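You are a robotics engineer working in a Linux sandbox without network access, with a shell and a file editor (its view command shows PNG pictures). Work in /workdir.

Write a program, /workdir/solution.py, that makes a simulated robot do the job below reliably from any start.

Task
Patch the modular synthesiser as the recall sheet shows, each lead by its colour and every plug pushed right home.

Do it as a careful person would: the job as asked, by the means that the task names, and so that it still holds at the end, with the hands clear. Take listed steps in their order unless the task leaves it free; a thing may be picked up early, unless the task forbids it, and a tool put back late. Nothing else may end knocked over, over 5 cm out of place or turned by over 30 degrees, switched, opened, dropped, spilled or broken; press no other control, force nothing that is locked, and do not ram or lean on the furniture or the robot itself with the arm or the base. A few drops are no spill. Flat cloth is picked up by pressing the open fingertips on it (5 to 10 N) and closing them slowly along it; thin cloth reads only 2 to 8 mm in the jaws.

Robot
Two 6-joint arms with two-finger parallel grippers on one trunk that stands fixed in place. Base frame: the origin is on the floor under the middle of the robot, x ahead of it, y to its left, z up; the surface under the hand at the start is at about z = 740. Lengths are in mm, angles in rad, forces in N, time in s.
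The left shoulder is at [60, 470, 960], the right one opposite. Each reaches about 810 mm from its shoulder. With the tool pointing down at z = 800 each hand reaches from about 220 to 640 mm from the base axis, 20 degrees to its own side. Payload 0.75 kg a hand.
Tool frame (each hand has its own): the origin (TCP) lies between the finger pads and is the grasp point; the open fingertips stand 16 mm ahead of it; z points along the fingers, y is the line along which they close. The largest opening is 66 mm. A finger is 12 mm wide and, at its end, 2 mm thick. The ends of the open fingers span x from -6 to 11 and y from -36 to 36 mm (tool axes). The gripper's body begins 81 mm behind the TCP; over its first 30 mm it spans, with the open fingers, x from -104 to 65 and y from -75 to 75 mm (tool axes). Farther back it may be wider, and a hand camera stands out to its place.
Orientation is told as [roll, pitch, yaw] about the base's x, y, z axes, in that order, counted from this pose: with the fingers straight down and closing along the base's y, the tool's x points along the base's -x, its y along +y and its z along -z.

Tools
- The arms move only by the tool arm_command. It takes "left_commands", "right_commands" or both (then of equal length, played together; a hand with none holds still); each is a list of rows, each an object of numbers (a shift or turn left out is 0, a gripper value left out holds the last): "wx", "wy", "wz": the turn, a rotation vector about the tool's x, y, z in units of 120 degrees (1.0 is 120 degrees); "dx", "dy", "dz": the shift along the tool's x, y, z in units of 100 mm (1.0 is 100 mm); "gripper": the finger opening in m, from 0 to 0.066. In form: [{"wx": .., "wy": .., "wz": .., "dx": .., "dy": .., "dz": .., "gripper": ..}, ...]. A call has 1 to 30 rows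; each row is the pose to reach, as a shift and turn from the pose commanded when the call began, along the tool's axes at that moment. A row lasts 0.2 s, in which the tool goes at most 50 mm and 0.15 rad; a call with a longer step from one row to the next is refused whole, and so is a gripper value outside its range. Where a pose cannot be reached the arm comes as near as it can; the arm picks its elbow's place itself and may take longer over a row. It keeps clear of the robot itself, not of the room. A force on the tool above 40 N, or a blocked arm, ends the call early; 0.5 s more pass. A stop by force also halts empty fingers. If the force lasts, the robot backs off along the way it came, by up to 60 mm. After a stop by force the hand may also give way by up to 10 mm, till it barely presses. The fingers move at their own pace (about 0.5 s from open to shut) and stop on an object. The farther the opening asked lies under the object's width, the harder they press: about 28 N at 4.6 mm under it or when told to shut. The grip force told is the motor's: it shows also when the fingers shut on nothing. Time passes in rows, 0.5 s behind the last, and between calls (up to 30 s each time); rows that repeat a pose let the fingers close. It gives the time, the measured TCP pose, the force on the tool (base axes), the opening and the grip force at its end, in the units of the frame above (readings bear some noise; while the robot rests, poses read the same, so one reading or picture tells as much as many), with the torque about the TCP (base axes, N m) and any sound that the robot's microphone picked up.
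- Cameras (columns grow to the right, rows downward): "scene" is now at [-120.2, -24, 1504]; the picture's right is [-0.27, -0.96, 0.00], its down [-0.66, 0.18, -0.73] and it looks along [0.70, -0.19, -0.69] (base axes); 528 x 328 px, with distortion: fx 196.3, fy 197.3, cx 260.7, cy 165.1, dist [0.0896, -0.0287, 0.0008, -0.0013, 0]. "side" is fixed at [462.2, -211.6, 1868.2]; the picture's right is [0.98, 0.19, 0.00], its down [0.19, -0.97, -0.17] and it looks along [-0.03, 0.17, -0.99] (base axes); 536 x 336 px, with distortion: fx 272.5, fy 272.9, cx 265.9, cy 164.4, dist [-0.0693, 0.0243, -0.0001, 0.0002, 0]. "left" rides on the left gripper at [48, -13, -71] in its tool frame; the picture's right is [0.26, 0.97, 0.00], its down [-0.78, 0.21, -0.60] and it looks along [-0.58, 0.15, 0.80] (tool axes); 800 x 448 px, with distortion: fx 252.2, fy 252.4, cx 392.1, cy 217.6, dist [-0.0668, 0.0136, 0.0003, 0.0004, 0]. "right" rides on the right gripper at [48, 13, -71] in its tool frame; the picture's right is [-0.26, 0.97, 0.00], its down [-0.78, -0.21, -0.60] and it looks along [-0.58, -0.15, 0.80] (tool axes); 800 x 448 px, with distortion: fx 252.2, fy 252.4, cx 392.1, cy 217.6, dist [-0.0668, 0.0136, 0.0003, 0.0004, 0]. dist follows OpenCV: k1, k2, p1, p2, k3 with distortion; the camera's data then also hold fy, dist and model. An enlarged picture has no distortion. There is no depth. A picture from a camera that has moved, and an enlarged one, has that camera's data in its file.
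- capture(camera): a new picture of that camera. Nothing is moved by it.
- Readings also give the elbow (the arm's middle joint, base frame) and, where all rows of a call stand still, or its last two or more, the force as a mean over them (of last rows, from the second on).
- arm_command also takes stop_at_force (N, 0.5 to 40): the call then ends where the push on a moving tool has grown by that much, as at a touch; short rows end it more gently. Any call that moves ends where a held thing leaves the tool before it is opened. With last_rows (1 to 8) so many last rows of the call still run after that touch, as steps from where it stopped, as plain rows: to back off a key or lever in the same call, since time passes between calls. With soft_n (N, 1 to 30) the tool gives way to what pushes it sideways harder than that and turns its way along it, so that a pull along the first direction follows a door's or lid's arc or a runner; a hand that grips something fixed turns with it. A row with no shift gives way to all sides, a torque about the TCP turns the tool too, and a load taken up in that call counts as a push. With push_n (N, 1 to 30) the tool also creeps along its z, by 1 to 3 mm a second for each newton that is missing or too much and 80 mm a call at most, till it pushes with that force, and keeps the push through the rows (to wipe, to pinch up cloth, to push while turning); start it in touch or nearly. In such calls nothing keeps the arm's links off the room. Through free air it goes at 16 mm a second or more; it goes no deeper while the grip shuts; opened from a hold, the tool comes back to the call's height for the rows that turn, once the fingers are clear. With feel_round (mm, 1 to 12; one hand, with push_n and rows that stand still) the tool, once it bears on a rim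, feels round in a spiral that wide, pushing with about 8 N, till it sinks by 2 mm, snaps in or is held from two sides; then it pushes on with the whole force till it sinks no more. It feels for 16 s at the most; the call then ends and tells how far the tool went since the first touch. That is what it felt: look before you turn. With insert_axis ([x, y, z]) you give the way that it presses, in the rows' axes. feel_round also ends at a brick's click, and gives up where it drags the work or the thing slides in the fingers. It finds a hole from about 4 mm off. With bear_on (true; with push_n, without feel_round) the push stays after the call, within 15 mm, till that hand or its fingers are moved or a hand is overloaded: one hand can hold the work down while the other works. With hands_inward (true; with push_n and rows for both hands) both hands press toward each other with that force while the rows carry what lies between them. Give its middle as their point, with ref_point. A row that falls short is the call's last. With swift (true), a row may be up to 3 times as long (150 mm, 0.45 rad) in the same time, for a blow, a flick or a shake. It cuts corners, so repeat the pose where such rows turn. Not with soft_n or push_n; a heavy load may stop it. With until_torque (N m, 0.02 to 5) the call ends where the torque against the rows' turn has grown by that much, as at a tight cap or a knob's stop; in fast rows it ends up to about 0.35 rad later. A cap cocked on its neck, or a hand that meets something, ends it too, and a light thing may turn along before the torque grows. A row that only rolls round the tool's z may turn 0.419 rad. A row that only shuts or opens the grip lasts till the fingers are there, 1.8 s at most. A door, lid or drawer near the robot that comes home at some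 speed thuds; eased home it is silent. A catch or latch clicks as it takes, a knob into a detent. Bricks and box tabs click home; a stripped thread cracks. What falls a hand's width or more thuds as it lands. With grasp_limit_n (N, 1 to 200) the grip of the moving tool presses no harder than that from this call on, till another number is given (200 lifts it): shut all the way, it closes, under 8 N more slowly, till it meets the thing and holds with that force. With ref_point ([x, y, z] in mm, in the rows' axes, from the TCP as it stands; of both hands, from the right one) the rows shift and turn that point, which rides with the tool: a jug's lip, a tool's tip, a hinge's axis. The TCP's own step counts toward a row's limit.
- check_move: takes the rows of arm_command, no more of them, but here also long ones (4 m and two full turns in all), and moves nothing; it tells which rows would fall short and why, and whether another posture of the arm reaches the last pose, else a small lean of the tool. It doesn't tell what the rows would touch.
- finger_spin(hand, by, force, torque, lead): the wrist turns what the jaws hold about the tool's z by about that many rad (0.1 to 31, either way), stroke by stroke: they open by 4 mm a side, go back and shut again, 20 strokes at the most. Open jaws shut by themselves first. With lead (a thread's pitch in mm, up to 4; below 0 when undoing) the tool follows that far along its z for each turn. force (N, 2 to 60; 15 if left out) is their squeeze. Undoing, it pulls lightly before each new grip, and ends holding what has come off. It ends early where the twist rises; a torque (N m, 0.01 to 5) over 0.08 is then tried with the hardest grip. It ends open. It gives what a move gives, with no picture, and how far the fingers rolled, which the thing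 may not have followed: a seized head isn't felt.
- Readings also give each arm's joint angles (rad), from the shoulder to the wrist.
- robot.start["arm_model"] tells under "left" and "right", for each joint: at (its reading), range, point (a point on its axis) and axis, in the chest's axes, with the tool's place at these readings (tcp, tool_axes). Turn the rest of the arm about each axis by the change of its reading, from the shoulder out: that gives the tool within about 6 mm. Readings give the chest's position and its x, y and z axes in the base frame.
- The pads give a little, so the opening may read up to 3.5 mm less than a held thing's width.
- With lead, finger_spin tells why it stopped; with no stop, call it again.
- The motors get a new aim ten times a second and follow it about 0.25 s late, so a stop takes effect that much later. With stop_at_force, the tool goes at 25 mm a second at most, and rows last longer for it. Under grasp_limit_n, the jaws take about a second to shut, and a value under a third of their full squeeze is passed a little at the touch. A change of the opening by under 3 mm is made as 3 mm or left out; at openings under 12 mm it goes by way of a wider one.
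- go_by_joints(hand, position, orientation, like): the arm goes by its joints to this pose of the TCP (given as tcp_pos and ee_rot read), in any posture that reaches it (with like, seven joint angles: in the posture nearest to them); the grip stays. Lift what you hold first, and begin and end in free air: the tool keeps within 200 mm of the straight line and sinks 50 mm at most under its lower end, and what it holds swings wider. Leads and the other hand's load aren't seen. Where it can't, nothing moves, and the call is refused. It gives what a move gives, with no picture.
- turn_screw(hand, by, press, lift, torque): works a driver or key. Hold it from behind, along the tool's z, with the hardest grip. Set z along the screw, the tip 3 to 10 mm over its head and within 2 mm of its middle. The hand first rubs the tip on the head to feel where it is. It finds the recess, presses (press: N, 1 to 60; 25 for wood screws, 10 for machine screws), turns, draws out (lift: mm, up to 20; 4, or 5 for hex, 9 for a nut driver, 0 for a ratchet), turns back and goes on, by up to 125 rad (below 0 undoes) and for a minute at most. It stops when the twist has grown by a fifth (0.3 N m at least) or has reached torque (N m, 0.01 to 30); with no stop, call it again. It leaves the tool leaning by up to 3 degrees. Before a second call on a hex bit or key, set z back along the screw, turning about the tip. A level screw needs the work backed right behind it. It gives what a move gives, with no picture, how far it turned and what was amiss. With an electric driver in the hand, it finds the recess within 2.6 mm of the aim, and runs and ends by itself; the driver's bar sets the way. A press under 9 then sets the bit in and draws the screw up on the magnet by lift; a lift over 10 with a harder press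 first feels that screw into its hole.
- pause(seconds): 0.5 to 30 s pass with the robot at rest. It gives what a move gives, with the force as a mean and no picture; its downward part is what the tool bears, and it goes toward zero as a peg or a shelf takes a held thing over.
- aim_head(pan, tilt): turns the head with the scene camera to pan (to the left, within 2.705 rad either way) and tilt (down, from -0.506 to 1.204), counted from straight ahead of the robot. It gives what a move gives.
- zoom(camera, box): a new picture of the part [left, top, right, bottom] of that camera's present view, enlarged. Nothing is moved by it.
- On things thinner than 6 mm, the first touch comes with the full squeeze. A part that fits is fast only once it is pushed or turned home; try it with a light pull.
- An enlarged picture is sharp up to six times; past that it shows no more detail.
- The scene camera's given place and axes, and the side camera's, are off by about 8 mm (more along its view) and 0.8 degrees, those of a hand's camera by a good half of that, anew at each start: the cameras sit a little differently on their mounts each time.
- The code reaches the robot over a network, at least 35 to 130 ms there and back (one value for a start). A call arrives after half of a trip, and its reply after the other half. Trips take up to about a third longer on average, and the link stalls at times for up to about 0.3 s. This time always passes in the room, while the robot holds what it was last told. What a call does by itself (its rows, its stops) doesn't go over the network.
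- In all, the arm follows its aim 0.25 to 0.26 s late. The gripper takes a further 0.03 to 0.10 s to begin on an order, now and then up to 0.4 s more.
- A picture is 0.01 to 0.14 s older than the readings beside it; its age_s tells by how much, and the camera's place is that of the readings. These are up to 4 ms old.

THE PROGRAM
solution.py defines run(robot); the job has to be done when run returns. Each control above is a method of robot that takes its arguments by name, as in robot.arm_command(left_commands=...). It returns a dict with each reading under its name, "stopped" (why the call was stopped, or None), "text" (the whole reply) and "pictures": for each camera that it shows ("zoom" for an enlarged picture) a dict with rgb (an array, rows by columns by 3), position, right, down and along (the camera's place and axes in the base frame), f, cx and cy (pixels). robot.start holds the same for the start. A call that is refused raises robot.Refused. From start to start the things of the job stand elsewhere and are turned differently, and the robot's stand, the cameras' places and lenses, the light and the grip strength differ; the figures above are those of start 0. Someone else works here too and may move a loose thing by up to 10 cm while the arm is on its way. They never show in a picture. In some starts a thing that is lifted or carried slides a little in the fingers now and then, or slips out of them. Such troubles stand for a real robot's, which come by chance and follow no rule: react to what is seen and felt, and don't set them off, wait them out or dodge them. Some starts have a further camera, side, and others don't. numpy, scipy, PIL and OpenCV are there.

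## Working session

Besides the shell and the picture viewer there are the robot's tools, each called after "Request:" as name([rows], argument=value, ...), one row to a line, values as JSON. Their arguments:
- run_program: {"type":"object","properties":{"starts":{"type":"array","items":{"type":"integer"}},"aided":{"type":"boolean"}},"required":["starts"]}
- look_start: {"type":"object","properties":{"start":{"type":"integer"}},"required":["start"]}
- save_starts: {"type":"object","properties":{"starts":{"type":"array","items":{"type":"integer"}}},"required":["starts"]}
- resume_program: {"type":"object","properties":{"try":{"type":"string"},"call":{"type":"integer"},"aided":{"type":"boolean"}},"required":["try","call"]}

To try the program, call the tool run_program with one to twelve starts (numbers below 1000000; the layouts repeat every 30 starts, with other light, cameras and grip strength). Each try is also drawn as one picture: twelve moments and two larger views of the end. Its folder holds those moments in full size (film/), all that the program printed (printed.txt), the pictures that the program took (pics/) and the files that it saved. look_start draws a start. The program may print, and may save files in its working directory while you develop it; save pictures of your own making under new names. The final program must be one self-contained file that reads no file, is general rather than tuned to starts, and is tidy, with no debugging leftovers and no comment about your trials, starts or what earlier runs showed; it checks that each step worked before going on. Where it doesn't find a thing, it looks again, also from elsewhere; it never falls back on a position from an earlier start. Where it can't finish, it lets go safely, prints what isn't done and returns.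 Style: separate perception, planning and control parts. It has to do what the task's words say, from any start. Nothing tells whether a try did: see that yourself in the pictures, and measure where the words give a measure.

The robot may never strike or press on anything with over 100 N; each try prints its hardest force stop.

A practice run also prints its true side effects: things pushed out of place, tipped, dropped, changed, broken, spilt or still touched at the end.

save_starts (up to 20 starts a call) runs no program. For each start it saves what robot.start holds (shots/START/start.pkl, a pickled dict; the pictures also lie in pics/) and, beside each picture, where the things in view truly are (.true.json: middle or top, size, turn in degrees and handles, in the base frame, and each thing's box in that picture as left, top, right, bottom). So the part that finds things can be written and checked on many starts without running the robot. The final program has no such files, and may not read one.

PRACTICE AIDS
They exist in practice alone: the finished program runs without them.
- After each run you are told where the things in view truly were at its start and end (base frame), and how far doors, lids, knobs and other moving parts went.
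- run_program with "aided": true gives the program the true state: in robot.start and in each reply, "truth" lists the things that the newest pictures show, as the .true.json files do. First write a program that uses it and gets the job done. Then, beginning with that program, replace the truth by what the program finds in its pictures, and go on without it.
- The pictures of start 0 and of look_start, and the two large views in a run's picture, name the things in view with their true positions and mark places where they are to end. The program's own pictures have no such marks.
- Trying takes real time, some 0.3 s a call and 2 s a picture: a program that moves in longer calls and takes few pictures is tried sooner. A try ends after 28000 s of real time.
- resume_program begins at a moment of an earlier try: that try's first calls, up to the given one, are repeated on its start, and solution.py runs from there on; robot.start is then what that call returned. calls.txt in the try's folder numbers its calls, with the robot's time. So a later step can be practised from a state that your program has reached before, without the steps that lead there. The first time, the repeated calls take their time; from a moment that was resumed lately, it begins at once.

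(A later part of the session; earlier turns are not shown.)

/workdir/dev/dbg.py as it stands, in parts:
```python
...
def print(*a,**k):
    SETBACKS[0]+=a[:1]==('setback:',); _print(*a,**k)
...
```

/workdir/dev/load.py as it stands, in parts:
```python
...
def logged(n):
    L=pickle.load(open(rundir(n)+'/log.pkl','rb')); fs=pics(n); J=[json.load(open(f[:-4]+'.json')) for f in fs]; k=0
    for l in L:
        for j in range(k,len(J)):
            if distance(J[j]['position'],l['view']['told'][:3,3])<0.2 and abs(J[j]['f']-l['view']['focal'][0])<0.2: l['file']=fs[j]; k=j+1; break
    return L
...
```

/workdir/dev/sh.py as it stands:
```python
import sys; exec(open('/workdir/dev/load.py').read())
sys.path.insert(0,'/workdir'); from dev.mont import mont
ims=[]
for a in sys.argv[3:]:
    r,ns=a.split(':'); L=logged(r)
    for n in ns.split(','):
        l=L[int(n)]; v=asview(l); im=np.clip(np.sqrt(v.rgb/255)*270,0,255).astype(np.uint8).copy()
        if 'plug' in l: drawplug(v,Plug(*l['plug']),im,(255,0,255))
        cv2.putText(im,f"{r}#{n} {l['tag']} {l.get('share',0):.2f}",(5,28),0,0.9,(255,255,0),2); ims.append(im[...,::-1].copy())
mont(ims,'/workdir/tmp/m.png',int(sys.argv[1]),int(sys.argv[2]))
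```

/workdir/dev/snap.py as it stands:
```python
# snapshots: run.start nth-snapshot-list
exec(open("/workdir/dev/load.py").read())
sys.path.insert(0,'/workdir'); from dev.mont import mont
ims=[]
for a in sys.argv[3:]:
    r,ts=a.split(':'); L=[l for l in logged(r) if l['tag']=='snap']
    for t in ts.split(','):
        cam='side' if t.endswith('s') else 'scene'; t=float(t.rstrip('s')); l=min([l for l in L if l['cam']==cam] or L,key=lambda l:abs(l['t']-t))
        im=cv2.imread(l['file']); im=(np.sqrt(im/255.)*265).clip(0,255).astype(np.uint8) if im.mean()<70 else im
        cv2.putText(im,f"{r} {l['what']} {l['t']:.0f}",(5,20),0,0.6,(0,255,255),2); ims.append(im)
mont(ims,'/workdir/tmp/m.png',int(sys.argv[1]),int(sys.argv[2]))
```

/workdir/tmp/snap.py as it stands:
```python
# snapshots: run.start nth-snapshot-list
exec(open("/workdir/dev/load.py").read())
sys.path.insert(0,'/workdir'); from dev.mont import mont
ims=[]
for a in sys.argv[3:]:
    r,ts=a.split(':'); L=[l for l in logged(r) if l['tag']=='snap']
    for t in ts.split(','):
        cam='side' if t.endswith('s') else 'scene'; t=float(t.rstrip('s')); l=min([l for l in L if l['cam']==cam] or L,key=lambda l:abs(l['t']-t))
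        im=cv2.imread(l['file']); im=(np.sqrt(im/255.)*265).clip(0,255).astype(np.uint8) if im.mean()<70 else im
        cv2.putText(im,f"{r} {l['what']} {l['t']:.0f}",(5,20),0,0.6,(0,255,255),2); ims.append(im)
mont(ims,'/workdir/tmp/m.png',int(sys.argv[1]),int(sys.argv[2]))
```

```bash
cd /workdir; grep -vE "chose at" runs/043_start72/printed.txt | cut -c1-150 | awk '/t=1110 c=707/{f=1} f' | grep -vE "fit#|probe|holds at|grip#" | head -50; python3 - <<'E'
exec(open("dev/load.py").read())
L=logged('43.72')
print([(n,l['tag'][:9],round(l['t'])) for n,l in enumerate(L) if n>224])
E
cat src/d_panel.py | sed -n 150,242p
```

```text
  >insert red right 7 t=1110 c=707
    azimuth 0 [ 1.2  0.8  1.5 -1.2  0.9  2. ]
    jack 0.00 [0. 0. 0.]
    panel check 0.37 [-2.8  1.4] 0.3
    jack 0.00 [0. 0. 0.]
    panel check 0.39 [-2.8  1.4] 0.3
setback: OSCILLATOR RAMP does not show where it should
  >recover red t=1123 c=723
  plan red [('right', 7), ('right', 9)]
  >insert red right 7 t=1123 c=725
    azimuth -24 [ 1.2  1.   1.  -1.   1.3  2. ]
    jack 0.35 [ 5.9 -4.6 -9.4]
    panel check 0.40 [-2.8  1.4] 0.3
    jack 0.00 [0. 0. 0.]
    panel check 0.39 [-2.8  1.4] 0.5
setback: OSCILLATOR RAMP does not show where it should
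  >recover red t=1135 c=741
  plan red [('right', 7), ('right', 9)]
  >insert red right 7 t=1135 c=743
    azimuth 0 [ 1.2  0.8  1.5 -1.2  0.9  2. ]
    jack 0.00 [0. 0. 0.]
    panel check 0.38 [-2.8  1.4] 0.3
    jack 0.00 [0. 0. 0.]
    panel check 0.40 [-1.8  1.3] 0.3
setback: OSCILLATOR RAMP does not show where it should
  >recover red t=1148 c=759
  plan red [('right', 7), ('right', 9)]
  >insert red right 7 t=1148 c=761
    azimuth 24 [ 1.1  0.7  1.7 -1.7  0.5  2.1]
    jack 0.15 [11.7  5.3 -8.3]
    panel check 0.41 [-3.   0.5] 0.3
    jack 0.00 [0. 0. 0.]
    panel check 0.43 [-2.   0.3] 0.5
setback: OSCILLATOR RAMP does not show where it should
  >recover red t=1162 c=777
FAILED 1162.3 RuntimeError('too many setbacks') ['run:2418', 'job:2415', 'work:2317', 'patch_lead:2267']
																																																																																																																																																						
seated 6 t 1162.3 real 1940
[(225, 'check_gri', 1114), (226, 'check_gri', 1114), (227, 'check_pan', 1114), (228, 'see_jack', 1117), (229, 'check_pan', 1117), (230, 'see_jack', 1119), (231, 'check_pan', 1119), (232, 'snap', 1123), (233, 'snap', 1123), (234, 'check_gri', 1123), (235, 'check_gri', 1123), (236, 'check_gri', 1127), (237, 'check_gri', 1127), (238, 'check_pan', 1127), (239, 'see_jack', 1130), (240, 'check_pan', 1130), (241, 'see_jack', 1132), (242, 'check_pan', 1132), (243, 'snap', 1135), (244, 'snap', 1135), (245, 'check_gri', 1135), (246, 'check_gri', 1135), (247, 'check_gri', 1140), (248, 'check_gri', 1140), (249, 'check_pan', 1140), (250, 'see_jack', 1142), (251, 'check_pan', 1142), (252, 'see_jack', 1144), (253, 'check_pan', 1144), (254, 'snap', 1148), (255, 'snap', 1148), (256, 'check_gri', 1148), (257, 'check_gri', 1148), (258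, 'check_gri', 1154), (259, 'check_gri', 1154), (260, 'check_pan', 1154), (261, 'see_jack', 1156), (262, 'check_pan', 1156), (263, 'see_jack', 1158), (264, 'check_pan', 1158), (265, 'snap', 1162), (266, 'snap', 1162), (267, 'check_gri', 1162), (268, 'check_gri', 1162), (269, 'snap', 1162), (270, 'snap', 1162)]
        return pose(turn_z(values[2] / 100), [guess[0] + values[0], guess[1] + values[1], PANEL_Z])

    def misfits(values):
        panel, rows = unpack(values), []
        for arm, sighting in seen:
            truly = inverse(panel) @ arm.true_camera(sighting.view.told, sighting.view.joints)
            slip = truly @ inverse(sighting.camera_on_panel)
            spin = (slip[[2, 0, 1], [1, 2, 0]] - slip[[1, 2, 0], [2, 0, 1]]) / 2
            rows.append(np.r_[spin / deg(0.15), slip[:3, 3] / 0.7])
        return np.array(rows)

    def errors(values):
        return np.concatenate([misfits(values).ravel(), values[3:]]
                              + [(view.project(tip, arm.mount) - pixel) / 0.7 for arm, view, tip, pixel in tips])

    start = np.concatenate([np.zeros(3)] + [arm.errors / ArmModel.ERROR_SPREAD for arm in arms.values()])
    fit = least_squares(errors, start, loss="soft_l1", f_scale=2.0)
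    return unpack(fit.x), np.sqrt((misfits(fit.x) ** 2).mean(axis=1))


def markings(view, frame, xs, ys):
    """What is marked on the x-y plane of a frame, free of the light on it; zero where the view does not show it."""
    grey = view.rgb.mean(axis=2)
    grey = cv2.GaussianBlur(np.log(grey + 12.0), (0, 0), max(0.4 * view.scale_at(frame[:3, 3]), 0.5))
    flat, shown = (view.flatten(image, frame, xs, ys) for image in (grey, np.ones_like(grey)))
    detail = (cv2.GaussianBlur(flat, (0, 0), 1.0) - cv2.GaussianBlur(flat, (0, 0), 3.5)) * (cv2.blur(shown, (15, 15)) > 0.99)
    return detail / np.sqrt(cv2.GaussianBlur(detail ** 2, (0, 0), 8.0) + 0.05 ** 2)


class PanelFace:
    """What the bare panel looks like from above, to find it again among the cables if it is shifted."""

    HALF_SIZE, REACH = np.array([70, 178]), 150

    def __init__(self, sightings):
        xs, ys = (np.arange(-half, half + 1.0) for half in self.HALF_SIZE)
        self.face = np.mean([markings(s.view, s.view.camera @ inverse(s.camera_on_panel), xs, ys) for s in sightings], axis=0)

    def search(self, view, panel, reach, yaws, step):
        """The frame near this one on which the view fits the face best, and how well it does."""
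        half = round(np.linalg.norm(self.HALF_SIZE)) + reach + 2
        steps, fits = np.arange(-half, half + 1.0), []
        image, size = markings(view, panel, steps, steps), 2 * (self.HALF_SIZE + reach) // step + 1
        for yaw in yaws:
            axes = turn_z(yaw)[1::-1, 1::-1]
            turned = cv2.warpAffine(image, np.c_[step * axes, half - axes @ (self.HALF_SIZE + reach)[::-1]], size[::-1].tolist(),
                                    flags=cv2.INTER_LINEAR | cv2.WARP_INVERSE_MAP)
            merits = cv2.matchTemplate(turned, self.face[::step, ::step].copy(), cv2.TM_CCORR_NORMED)
            shift = np.multiply(np.unravel_index(np.argmax(merits), merits.shape), step) - reach
            fits.append((merits.max(), panel @ pose(turn_z(yaw)) @ pose(place=[*shift, 0.0])))
        return max(fits, key=lambda fit: fit[0])

    def find(self, view, panel):
        """The panel's frame as the view shows it; the known one if too little of the panel shows."""
        _, frame = self.search(view, panel, self.REACH, deg(np.arange(-40.0, 40.1, 1.6)), 2)
        merit, frame = self.search(view, frame, 3, deg(np.arange(-1.25, 1.3, 0.25)), 1)
        note(f"panel check {merit:.2f}", (frame - panel)[:2, 3], np.degrees(gap_between(frame, panel)[1]).round(1)) if merit > 0.25 else None
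        return frame if merit > 0.28 else panel


def fit_jack(view, panel, jack, reaches=(3.0, 2.0, 1.0, 0.5)):
    """The middle of a jack from the edges of its ring, and the share of those edges that show."""
    angles = np.linspace(0, 2 * np.pi, 48, endpoint=False)
    radial = np.tile(np.c_[np.cos(angles), np.sin(angles), 0 * angles] @ panel[:3, :3].T, (2, 1))
    radius = np.repeat([RING_OUTER, RING_INNER], len(angles))[:, None]
    rising = np.repeat([-1.0, 1.0], len(angles))[:, None]
    image = cv2.GaussianBlur(view.rgb.mean(axis=2), (0, 0), 0.8)
    expected = apply(panel, JACKS[jack])
    rings = find_rings(view, pose(panel[:3, :3], expected), 26.0, 26.0, 0.5, 0.45)
    if not len(rings):
        return expected, 0.0
    middle = expected + panel[:3, :2] @ rings[np.argmax(rings[:, 2]), :2]
    scale = view.scale_at(middle)
    for reach in reaches:
        pixels = view.project(middle + radius * radial)
        along = view.project(middle + radius * radial + 0.1 * np.cross(UP, radial)) - pixels
        normals = unit(np.c_[-along[:, 1], along[:, 0]])
        steps = np.arange(-1, 1.01, 0.05) * max(0.5 * reach * scale, 2.0)
        lines = pixels[:, None] + steps[None, :, None] * normals[:, None]
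        step = rising * (sample(image, lines + normals[:, None]) - sample(image, lines - normals[:, None]))
        best, rows = 1 + np.argmax(step[:, 1:-1], axis=1), np.arange(len(step))
        fine = np.clip(peak_offset(*(step[rows, best + k] for k in (-1, 0, 1))), -1, 1)
        edges = pixels + (steps[best] + fine * (steps[1] - steps[0]))[:, None] * normals
        weights = ramp(step[rows, best], 3.0, 12.0)

        def misfits(place):
            return np.sum((view.project(place + radius * radial) - edges) * normals, axis=1) / scale

        middle = least_squares(lambda place: np.r_[weights * misfits(place) / (0.1 * reach), (place - expected)[2] / 2.0],
                               middle, loss="cauchy").x
    return middle, np.mean((np.abs(misfits(middle)) < 0.2) & (weights > 0.3))
```

```bash
cd /workdir; python3 dev/sh.py 4 400 43.69:98,100,115,123 43.72:227,228,229,239
```

```text
(no output)
```

View /workdir/tmp/m.png

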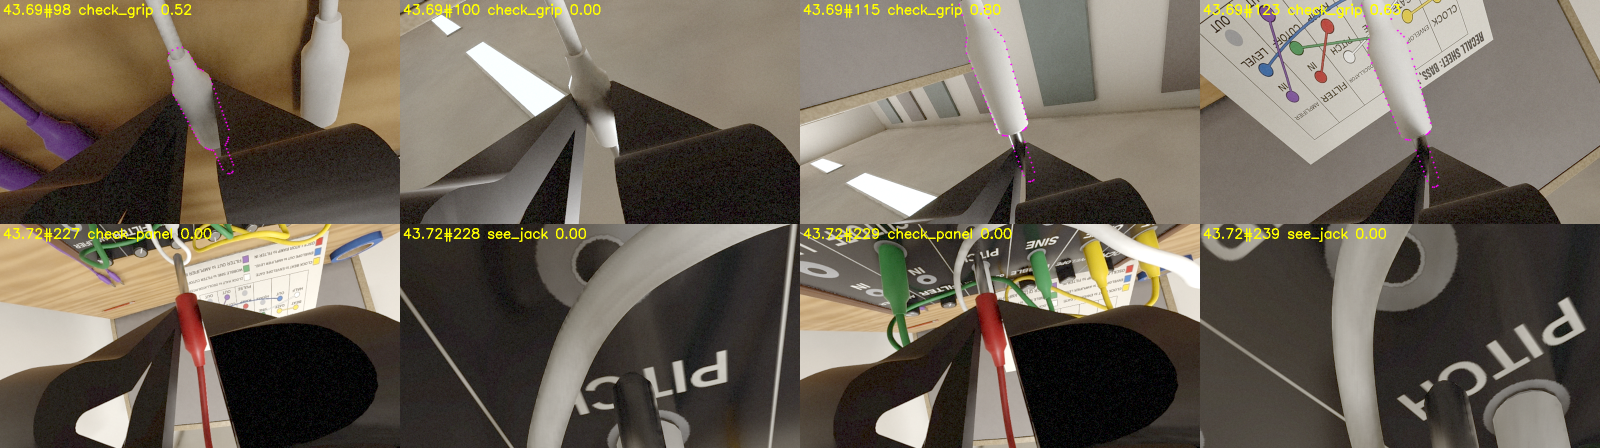

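```bash
cd /workdir; grep -vE "chose at" runs/043_start58/printed.txt | cut -c1-170 | awk '/>patch_lead yellow/{f=1} f' | grep -vE "fit#|probe|grip#|lying" | head -80; python3 dev/snap.py 2 700 43.72:1022,1022s
```

```text
>patch_lead yellow t=613 c=379
  plan yellow [('right', 0), ('right', 2)]
  >pick yellow left t=616 c=380
    down [0.1 1.4 0.5] [ 0.9 -0.6  4.6]
    holds at 13.7 slant -74.7 [0.  9.6] 4.9
    holds at 13.1 slant -101.1 [0.3 9.8] 4.9
  >lift yellow left t=630 c=392
    STOPPED stopped in row 9 (left hand): the arm was blocked; the commanded pose is now the measured 
  holds at 12.2 slant -111.0 [0.2 9.3] 4.9
  >drag_free yellow left t=632 c=394
    HEARD heard: thud
    STOPPED stopped in row 18 (left hand): the held thing left the tool; the commanded pose is now the
    drag 25 20 False [498.3 321.2 871.8] [-3.6  1.2 -0.5]
setback: the left hand does not hold the yellow plug
  >recover yellow t=637 c=399
>take_stock yellow left False t=643 c=406
>take_stock yellow right False t=650 c=410
>patch_lead yellow t=658 c=415
  plan yellow [('right', 0), ('right', 2)]
  >pick yellow left t=660 c=416
    down [0.2 1.  1.1] [ 0.6 -0.3  1.4]
    holds at 13.9 slant -89.9 [ 0.  10.7] 4.9
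    holds at 12.9 slant -120.4 [ 0.1 10.2] 4.9
  >lift yellow left t=674 c=428
    STOPPED stopped in row 8 (left hand): the arm was blocked; the commanded pose is now the measured 
  holds at 12.1 slant -130.9 [ 0.3 10.4] 4.9
  >drag_free yellow left t=676 c=430
    STOPPED stopped in row 13 (left hand): the held thing left the tool; the commanded pose is now the
    drag 25 20 False [491.4 317.  857.6] [ 1.5 -0.1  0. ]
setback: the left hand does not hold the yellow plug
  >recover yellow t=680 c=435
>take_stock yellow left False t=686 c=442
>take_stock yellow right False t=692 c=446
>patch_lead yellow t=701 c=451
  plan yellow [('right', 0), ('right', 2)]
  >pick yellow left t=704 c=452
    down [-0.9 -0.1  0.7] [-5.8  1.   3.2]
    holds at 14.8 slant -90.2 [ 0.1 10.1] 4.9
    holds at 14.5 slant -119.4 [ 0.4 10.9] 4.9
  >lift yellow left t=716 c=463
    STOPPED stopped in row 8 (left hand): the arm was blocked; the commanded pose is now the measured 
  holds at 13.0 slant -131.6 [0.2 9.4] 4.9
  >drag_free yellow left t=718 c=465
    STOPPED stopped in row 14 (left hand): the held thing left the tool; the commanded pose is now the
    drag 25 20 False [492.2 328.2 852.1] [ 0.8  0.1 -0.2]
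setback: the left hand does not hold the yellow plug
  >recover yellow t=722 c=470
>take_stock yellow left False t=728 c=477
>take_stock yellow right False t=734 c=481
>patch_lead yellow t=742 c=486
  plan yellow [('right', 0), ('right', 2)]
  >pick yellow left t=745 c=487
    down [-0.   1.5  0.5] [1.2 0.9 0.3]
    holds at 13.6 slant -89.3 [ 0.2 11.7] 4.9
    holds at 12.3 slant -121.1 [ 0.4 11.2] 4.9
  >lift yellow left t=757 c=498
    STOPPED stopped in row 8 (left hand): the arm was blocked; the commanded pose is now the measured 
  holds at 7.0 slant -127.1 [ 0.3 13.5] 4.9
  >drag_free yellow left t=760 c=500
    HEARD heard: thud
    STOPPED stopped in row 10 (left hand): the held thing left the tool; the commanded pose is now the
    drag 25 20 False [478.9 285.2 869.1] [-1.1  0.2  0.1]
setback: the left hand does not hold the yellow plug
  >recover yellow t=763 c=505
>take_stock yellow left False t=769 c=512
>take_stock yellow right False t=775 c=516
>patch_lead yellow t=783 c=521
  plan yellow [('right', 0), ('right', 2)]
  >pick yellow left t=786 c=522
    down [ 0.9 -0.   2.5] [ 0.6 -0.1  2. ]
    holds at 12.7 slant -60.4 [-0.4 11.3] 4.9
    holds at 12.1 slant -76.7 [ 0.4 14.3] 4.9
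  >lift yellow left t=801 c=535
    STOPPED stopped in row 10 (left hand): the arm was blocked; the commanded pose is now the measured
  holds at 11.5 slant -90.3 [ 0.  12.5] 4.9
  >drag_free yellow left t=804 c=537
    HEARD heard: thud
    STOPPED stopped in row 18 (left hand): the held thing left the tool; the commanded pose is now the
    drag 25 20 False [537.8 275.7 877.7] [ 0.5 -0.5 -1.4]
setback: the left hand does not hold the yellow plug
```

View /workdir/tmp/m.png

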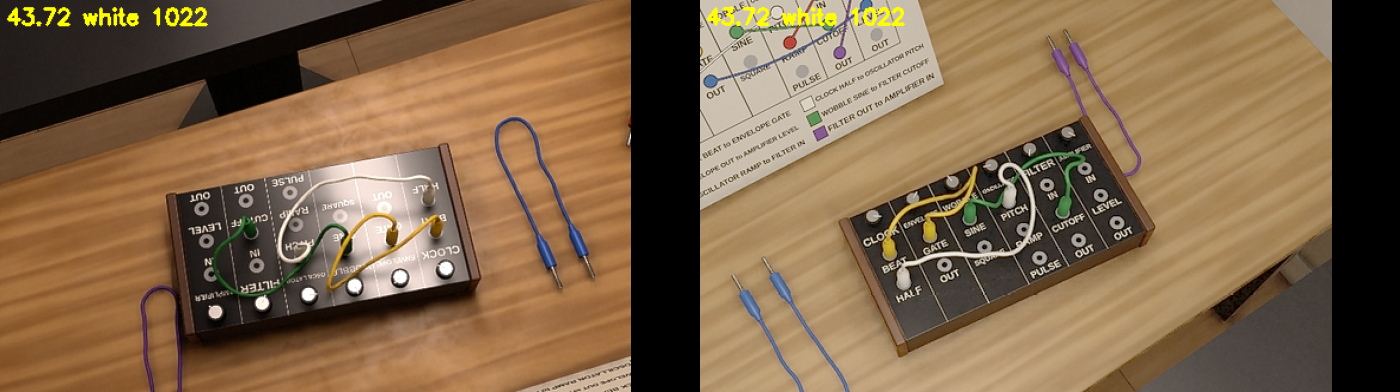

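```bash
cd /workdir; python3 - <<'E'
exec(open("dev/load.py").read())
L=logged('43.58')
print([(n,l['tag'][:9],l.get('side',l.get('cam')),round(l['t'])) for n,l in enumerate(L) if l['tag'] in('survey',) ])
import pickle; c=pickle.load(open('runs/043_start58/cal.pkl','rb')); print(c['P'][:3,3],np.degrees(np.arctan2(c['P'][1,0],c['P'][0,0])))
E
grep "lying left" runs/043_start58/printed.txt | cut -c1-250; python3 dev/sh.py 2 700 43.58:14,15; cp tmp/m.png tmp/m2.png; python3 dev/snap.py 2 700 43.58:637,637s
```

```text
[(14, 'survey', 'left', 77), (15, 'survey', 'left', 80), (16, 'survey', 'right', 85), (17, 'survey', 'right', 89), (98, 'survey', 'left', 435), (99, 'survey', 'left', 438), (100, 'survey', 'right', 443), (101, 'survey', 'right', 446), (132, 'survey', 'right', 610), (133, 'survey', 'right', 613), (144, 'survey', 'left', 646), (145, 'survey', 'left', 650), (146, 'survey', 'right', 654), (147, 'survey', 'right', 658), (158, 'survey', 'left', 689), (159, 'survey', 'left', 692), (160, 'survey', 'right', 698), (161, 'survey', 'right', 701), (172, 'survey', 'left', 731), (173, 'survey', 'left', 734), (174, 'survey', 'right', 739), (175, 'survey', 'right', 742), (186, 'survey', 'left', 772), (187, 'survey', 'left', 775), (188, 'survey', 'right', 780), (189, 'survey', 'right', 783)]
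[361.03 -55.09 800.  ] 4.779404356334734
  lying left {'blue': [[412, 230, 747], [412, 277, 747]], 'red': [[532, 305, 747], [515, 347, 747]], 'yellow': [[584, 224, 746], [608, 186, 746]]} {'blue': 0.0, 'red': 0.0, 'yellow': 0.0}
  lying left {'blue': [[412, 230, 747], [412, 277, 747]], 'red': [[532, 306, 747], [514, 347, 747]], 'yellow': [[583, 224, 746], [608, 186, 746]]} {'blue': 0.0, 'red': 0.0, 'yellow': 0.0}
  lying left {'yellow': [[543, 273, 747], [608, 186, 746]], 'blue': [[412, 230, 747], [412, 277, 747]], 'red': [[514, 347, 747], [532, 306, 747]]} {'yellow': 0.0, 'blue': 0.0, 'red': 0.0}
  lying left {'yellow': [[544, 272, 746], [598, 181, 747]], 'blue': [[413, 230, 747], [412, 277, 747]], 'red': [[514, 347, 747], [533, 307, 747]]} {'yellow': 0.1, 'blue': 0.0, 'red': 0.0}
  lying left {'blue': [[413, 230, 746], [412, 277, 747]], 'red': [[514, 347, 747], [531, 311, 747]], 'yellow': [[524, 286, 750], [608, 186, 746]]} {'blue': 0.0, 'red': 0.0, 'yellow': 0.0}
  lying left {'yellow': [[480, 302, 748], [608, 186, 746]], 'blue': [[412, 277, 747], [412, 230, 747]], 'red': [[523, 306, 746], [514, 347, 747]]} {'yellow': 0.0, 'blue': 0.0, 'red': 0.0}
```

View /workdir/tmp/m2.png

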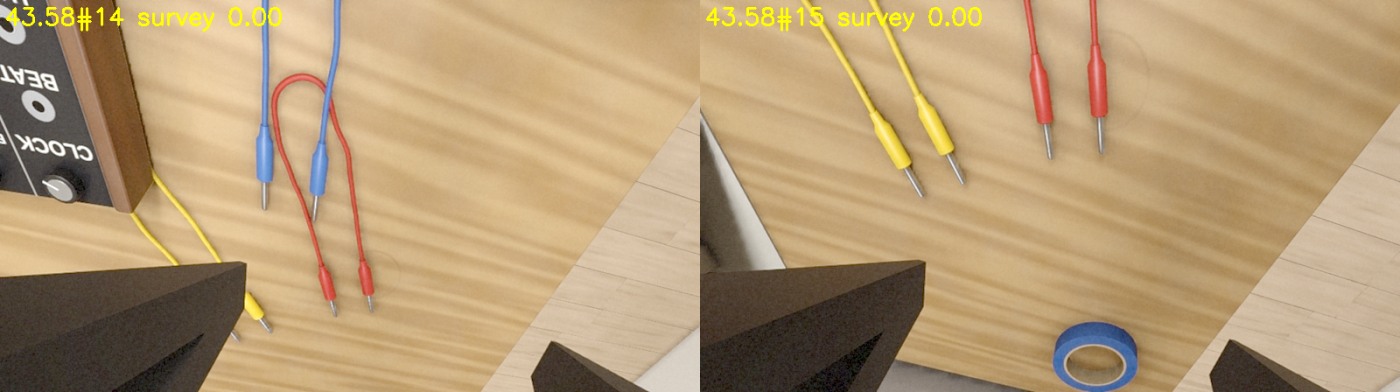

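View /workdir/tmp/m.png

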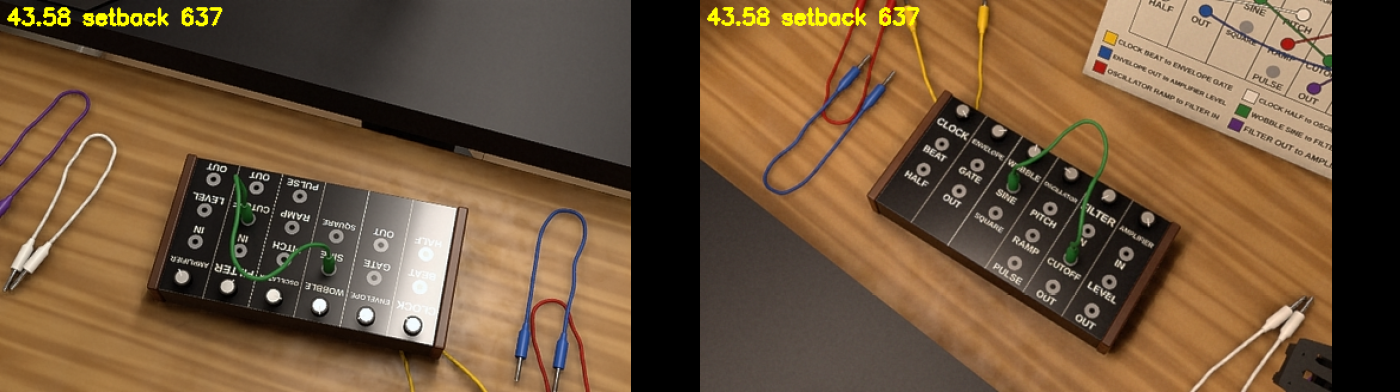

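```bash
cd /workdir; for s in 69 72; do echo == $s; grep -vE "chose at" runs/043_start$s/printed.txt | cut -c1-170 | awk '/>drag_free/{f=1} />(hand_over|hang)/{f=0} f' | grep -vE "fit#|probe|grip#|lying" | cut -c1-110; grep -E "panel \[|shifted|panel check" runs/043_start$s/printed.txt | head -40 | awk '{printf "%s | ", $0}' | tr -s ' '; echo; done; grep -vE "chose at" runs/043_start69/printed.txt | cut -c1-150 | awk '/>patch_lead blue/{f=1} />drag_free/{f=0} f' | head -50
```

```text
== 69
  >drag_free blue left t=1351 c=854
    STOPPED stopped in row 21 (left hand): the arm was blocked; the commanded pose is now the measured
    drag 25 20 False [533.  201.3 769.5] [-2.6 -0.2 -0.1]
    holds at 50.6 slant -76.9 [-0.1 10.8] 12.2
    STOPPED stopped in row 18 (left hand): the arm was blocked; the commanded pose is now the measured
    drag 25 35 False [520.1 225.8 803.2] [ 0.6 -2.2 -0.7]
    holds at 50.5 slant -77.0 [-0.1 10.8] 12.2
    STOPPED stopped in row 18 (left hand): the arm was blocked; the commanded pose is now the measured
    drag 15 50 False [496.7 244.4 857.8] [-1.6  0.  -1. ]
    holds at 50.4 slant -77.0 [-0.1 10.7] 12.2
    STOPPED stopped in row 16 (left hand): the arm was blocked; the commanded pose is now the measured
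    drag 35 45 False [514.6 233.6 874.7] [ 0.8 -2.7 -2.1]
    holds at 50.4 slant -77.1 [-0.1 10.7] 12.2
    STOPPED stopped in row 11 (left hand): the arm was blocked; the commanded pose is now the measured
    drag 0 30 False [475.6 266.7 850.8] [-2.5  0.8 -0.1]
    holds at 50.4 slant -77.1 [-0.1 10.8] 12.2
    STOPPED stopped in row 12 (left hand): the arm was blocked; the commanded pose is now the measured
    drag 10 65 False [469.9 247.  878.9] [-1.4 -0.1 -0.7]
    holds at 50.4 slant -77.1 [-0.1 10.8] 12.2
    drag 25 20 True [623.  476.9 897.2] [-4.5  0.3 -0.5]
    holds at 50.4 slant -77.0 [-0.2 10.7] 12.2
  >lift blue left t=1383 c=869
  plan blue [('left', 3), ('right', 13)]
 panel [390.9 11.8 800. ] 5.365302677103823 0.6719956593351046 | panel check 0.61 [ 0.2 -2. ] 0.0 | panel check 0.37 [-1.1 0.9] 0.5 | panel check 0.28 [-1. -0.1] 0.8 | panel check 0.41 [-1.1 0.9] 0.8 | panel check 0.31 [-17.2 5.1] 5.3 | setback: the synthesiser has been shifted | panel check 0.42 [0. 0.] 0.2 | panel check 0.65 [0. 0.] 0.2 | panel check 0.57 [0. 0.] 0.2 | panel check 0.35 [0. 0.] 0.2 | panel check 0.53 [ 0.2 -1. ] 0.2 | 
== 72
  >drag_free green right t=103 c=66
    STOPPED stopped in row 11 (right hand): the arm was blocked; the commanded pose is now the measure
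    drag 25 20 False [ 595.5 -302.6  834.5] [ 1.2  1.7 -0.9]
    holds at 48.0 slant -75.2 [ 0.3 11.5] 12.3
    STOPPED stopped in row 16 (right hand): the arm was blocked; the commanded pose is now the measure
    drag 25 35 False [ 579.6 -295.   861.5] [ 1.4  3.1 -1.4]
    holds at 48.0 slant -75.1 [ 0.2 11.5] 12.3
    STOPPED stopped in row 18 (right hand): the arm was blocked; the commanded pose is now the measure
    drag 15 50 False [ 541.2 -287.   904.4] [-0.3  1.6 -1.8]
    holds at 47.7 slant -75.2 [ 0.3 11.4] 12.3
    STOPPED stopped in row 26 (right hand): the arm was blocked; the commanded pose is now the measure
    drag 35 45 False [ 624.1 -295.8  972.3] [ 2.2  2.4 -0.8]
    holds at 46.3 slant -78.8 [ 0.2 11.2] 12.2
    STOPPED stopped in row 14 (right hand): the arm was blocked; the commanded pose is now the measure
    drag 0 30 False [ 484.8 -426.7  911.3] [-2.1  1.5 -1.4]
    holds at 46.3 slant -78.9 [ 0.2 11.3] 12.2
    drag 10 65 True [ 512.2 -291.7 1097.2] [ -0.3   5.8 -20.4]
    holds at 46.2 slant -79.0 [ 0.3 11.3] 12.2
    drag 25 20 True [ 660.1 -543.3  951.8] [-4.3  0.1 -1.1]
    holds at 46.4 slant -79.2 [ 0.2 11.4] 12.2
  >lift green right t=151 c=84
  plan green [('left', 4), ('right', 10)]
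 panel [420.2 56.4 800. ] -3.919761556453422 0.5281401974372048 | panel check 0.41 [ 7.6 -55.8] 4.8 | setback: the synthesiser has been shifted | panel check 0.32 [ 1. -0.1] 0.5 | panel check 0.34 [-2. 0.3] 0.5 | panel check 0.52 [-0.8 1.1] 0.3 | panel check 0.59 [-1.8 1.3] 0.3 | panel check 0.37 [-2.8 1.4] 0.3 | panel check 0.39 [-2.8 1.4] 0.3 | panel check 0.40 [-2.8 1.4] 0.3 | panel check 0.39 [-2.8 1.4] 0.5 | panel check 0.38 [-2.8 1.4] 0.3 | panel check 0.40 [-1.8 1.3] 0.3 | panel check 0.41 [-3. 0.5] 0.3 | panel check 0.43 [-2. 0.3] 0.5 | 
>patch_lead blue t=1058 c=645
  plan blue [('right', 3), ('right', 13)]
  >pick blue left t=1058 c=645
    fit#210 0.03 [-2.1 -1.5  4. ] 0.9
setback: the blue plug is not where the left hand looked for it
  >recover blue t=1062 c=651
>take_stock blue left False t=1068 c=658
  lying left {'blue': [[580, 134, 747], [561, 174, 747]]} {'blue': 0.0}
>take_stock blue right False t=1074 c=662
  lying right {'purple': [[653, -346, 748], [646, -302, 748]]} {'purple': 0.0}
>patch_lead blue t=1081 c=667
  plan blue [('right', 3), ('right', 13)]
  >pick blue left t=1083 c=668
    fit#219 0.03 [-2.2 -1.6  3.2] 1.4
setback: the blue plug is not where the left hand looked for it
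  >recover blue t=1086 c=674
>take_stock blue left False t=1093 c=681
  lying left {'blue': [[580, 134, 747], [560, 175, 747]]} {'blue': 0.0}
>take_stock blue right False t=1098 c=685
  lying right {'purple': [[646, -302, 748], [652, -347, 748]]} {'purple': 0.0}
>patch_lead blue t=1105 c=690
  plan blue [('right', 3), ('right', 13)]
  >pick blue left t=1108 c=691
    fit#228 0.03 [-2.6 -1.   3.3] 0.4
setback: the blue plug is not where the left hand looked for it
  >recover blue t=1111 c=697
>take_stock blue left False t=1118 c=704
  lying left {'blue': [[580, 134, 747], [560, 175, 747]]} {'blue': 0.0}
>take_stock blue right False t=1123 c=708
  lying right {'purple': [[652, -346, 748], [647, -302, 748]]} {'purple': 0.0}
>patch_lead purple t=1130 c=713
  plan purple [('left', 11), ('right', 12)]
  >pick purple right t=1130 c=713
    fit#237 0.89 [-3.2 -0.5  4.8] 2.7
    fit#238 0.91 [ 1.   0.4 -1.9] 0.4
    fit#239 0.85 [ 0.3 -0.1 -1. ] 0.5
    down [ 0.6 -0.4  1.3] [ 1.  -0.3 -0.3]
    grip#240 right 1.5 0.49
    holds at 48.0 slant -73.2 [ 0.4 10.9] 12.2
    grip#241 right 0.3 0.47
    holds at 48.2 slant -73.1 [ 0.3 11. ] 12.2
  >lift purple right t=1142 c=724
  plan purple [('left', 11), ('right', 12)]
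  >hand_over purple right t=1155 c=727
    handover [ 303.3  -17.7 1416.4] [-0.1 -0.2 -1. ]
    grip#242 right 0.3 0.40
    grip#242 right 4.0 0.48
    holds at 48.1 slant -80.9 [ 0. 12.] 12.2
    fit#243 0.78 [ 2.5  4.6 -2.1] 4.0
    fit#244 0.77 [-0.5 -1.7  1.4] 0.6
```

```bash
cd /workdir; grep -vE "chose at" runs/043_start72/printed.txt | cut -c1-150 | grep -B48 -A22 "does not find the hole" | grep -vE "fit#|holds" | awk '{printf "%s |", $0}' | tr -s ' '; echo; python3 dev/sh.py 3 530 43.69:210,219,228
```

```text
 push 8 16.7 [-3.4 3.9 5.4] False | push 14 9.9 [-3. 3.6 10.9] False | push 19 -0.1 [-1.6 3.7 15.4] True | plan yellow [('left', 2)] | >hand_over yellow right t=493 c=296 | handover [ 552.8 64.6 1062.1] [-0.5 0.2 0.8] | grip#106 right 0.3 0.75 | grip#110 left 1.5 0.81 | grip#111 left 0.3 0.89 | plan yellow [('left', 2)] | >insert yellow left 2 t=522 c=314 | azimuth 8 [ 1. 0.8 1.5 -1.2 0.9 2. ] | grip#112 left 0.3 0.88 | jack 0.65 [-1.3 -0.9 0.9] | grip#115 left 0.3 0.92 | probe [-0.6 0.4 -0.3] [0.2 0.3 2.7] | probe [ 0. 0. -0.6] [-3.6 2.8 4.8] | probe [ 0.5 -0.8 -0.5] [-4.2 3.8 4.2] | probe [-1.5 -1. -0.6] [-2.6 2.7 2.3] | probe [-0.3 -2.2 -0.4] [-3.1 1.1 4.9] | probe [-0.2 -2.2 -0.4] [-2.5 2.1 4.6] | probe [-0.5 0.1 -0.5] [-0.4 -0.8 2.2] | probe [-0.6 0. -0.5] [-3.3 3.1 5.4] | probe [-0.1 -0.6 -0.3] [-4.3 4.4 4.4] | probe [ 2.1 2.3 -0.4] [ 1.1 -0.8 2.6] | probe [ 2.7 1. -0.2] [-3.5 4.1 6.5] | probe [ 3.7 0. -0.4] [-1.6 3.1 3.8] | probe [-2.9 -0.4 -0.9] [0.3 0.3 1.8] | probe [-2.7 -0.6 -1.2] [-6.1 3.8 5.7] | probe [-2.6 -0.7 -1.2] [-6.1 5.4 6.8] | deep probe [-2.4 -0.8 -1.2] [-5.3 3.8 8.8] | probe [ 1.7 1.3 -0.7] [-1.3 0.4 2.6] | probe [ 1.6 1.2 -0.7] [-2.5 4.1 3.6] | probe [ 2.3 0.4 -0.5] [-1.2 2.4 3.3] | probe [ 0.1 -0.7 -0.5] [-1. 1.8 3.1] | probe [ 1.1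 -0.8 -0.7] [-1.8 0.4 5.4] | probe [ 1.1 -0.8 -0.7] [-1.6 1.5 6. ] | probe [ 0.7 2.1 -0.6] [-2.2 3.5 2.3] | probe [ 1. 1.6 -0.6] [-0.4 0.5 4.4] | probe [ 0.9 1.5 -0.5] [-0.6 2. 5.2] |setback: the yellow plug does not find the hole | >recover yellow t=601 c=376 | grip#118 left 0.3 0.86 | plan yellow [('left', 2)] | >insert yellow left 2 t=601 c=377 | azimuth -16 [ 0.9 0.7 1.8 -1.7 0.5 2.2] | grip#119 left 0.3 0.82 | grip#119 left 4.0 0.94 | jack 0.70 [-2. -0.2 1.3] | grip#122 left 0.3 0.86 | probe [ 0.5 -2.2 1.2] [ 0.4 -0.9 1.3] | probe [ 0.4 0.3 -1.6] [-0.4 -0.9 0.9] | probe [ 0.5 -0.2 -4. ] [-5. 3. 3.6] | push 8 18.3 [-4.2 3.8 5.5] False | push 14 11.1 [-3. 3.3 10.7] False | push 19 8.9 [-3.8 4.6 16.6] False | push 24 4.7 [-1.8 3.8 21.1] False | push 29 -1.7 [-1.4 4.2 26.3] True |>take_stock yellow left False t=637 c=402 | lying left {'blue': [[552, 269, 747], [553, 314, 747]], 'red': [[438, 496, 746], [411, 460, 746]]} {'blue': 0.0, 'red': 0.0} |
```

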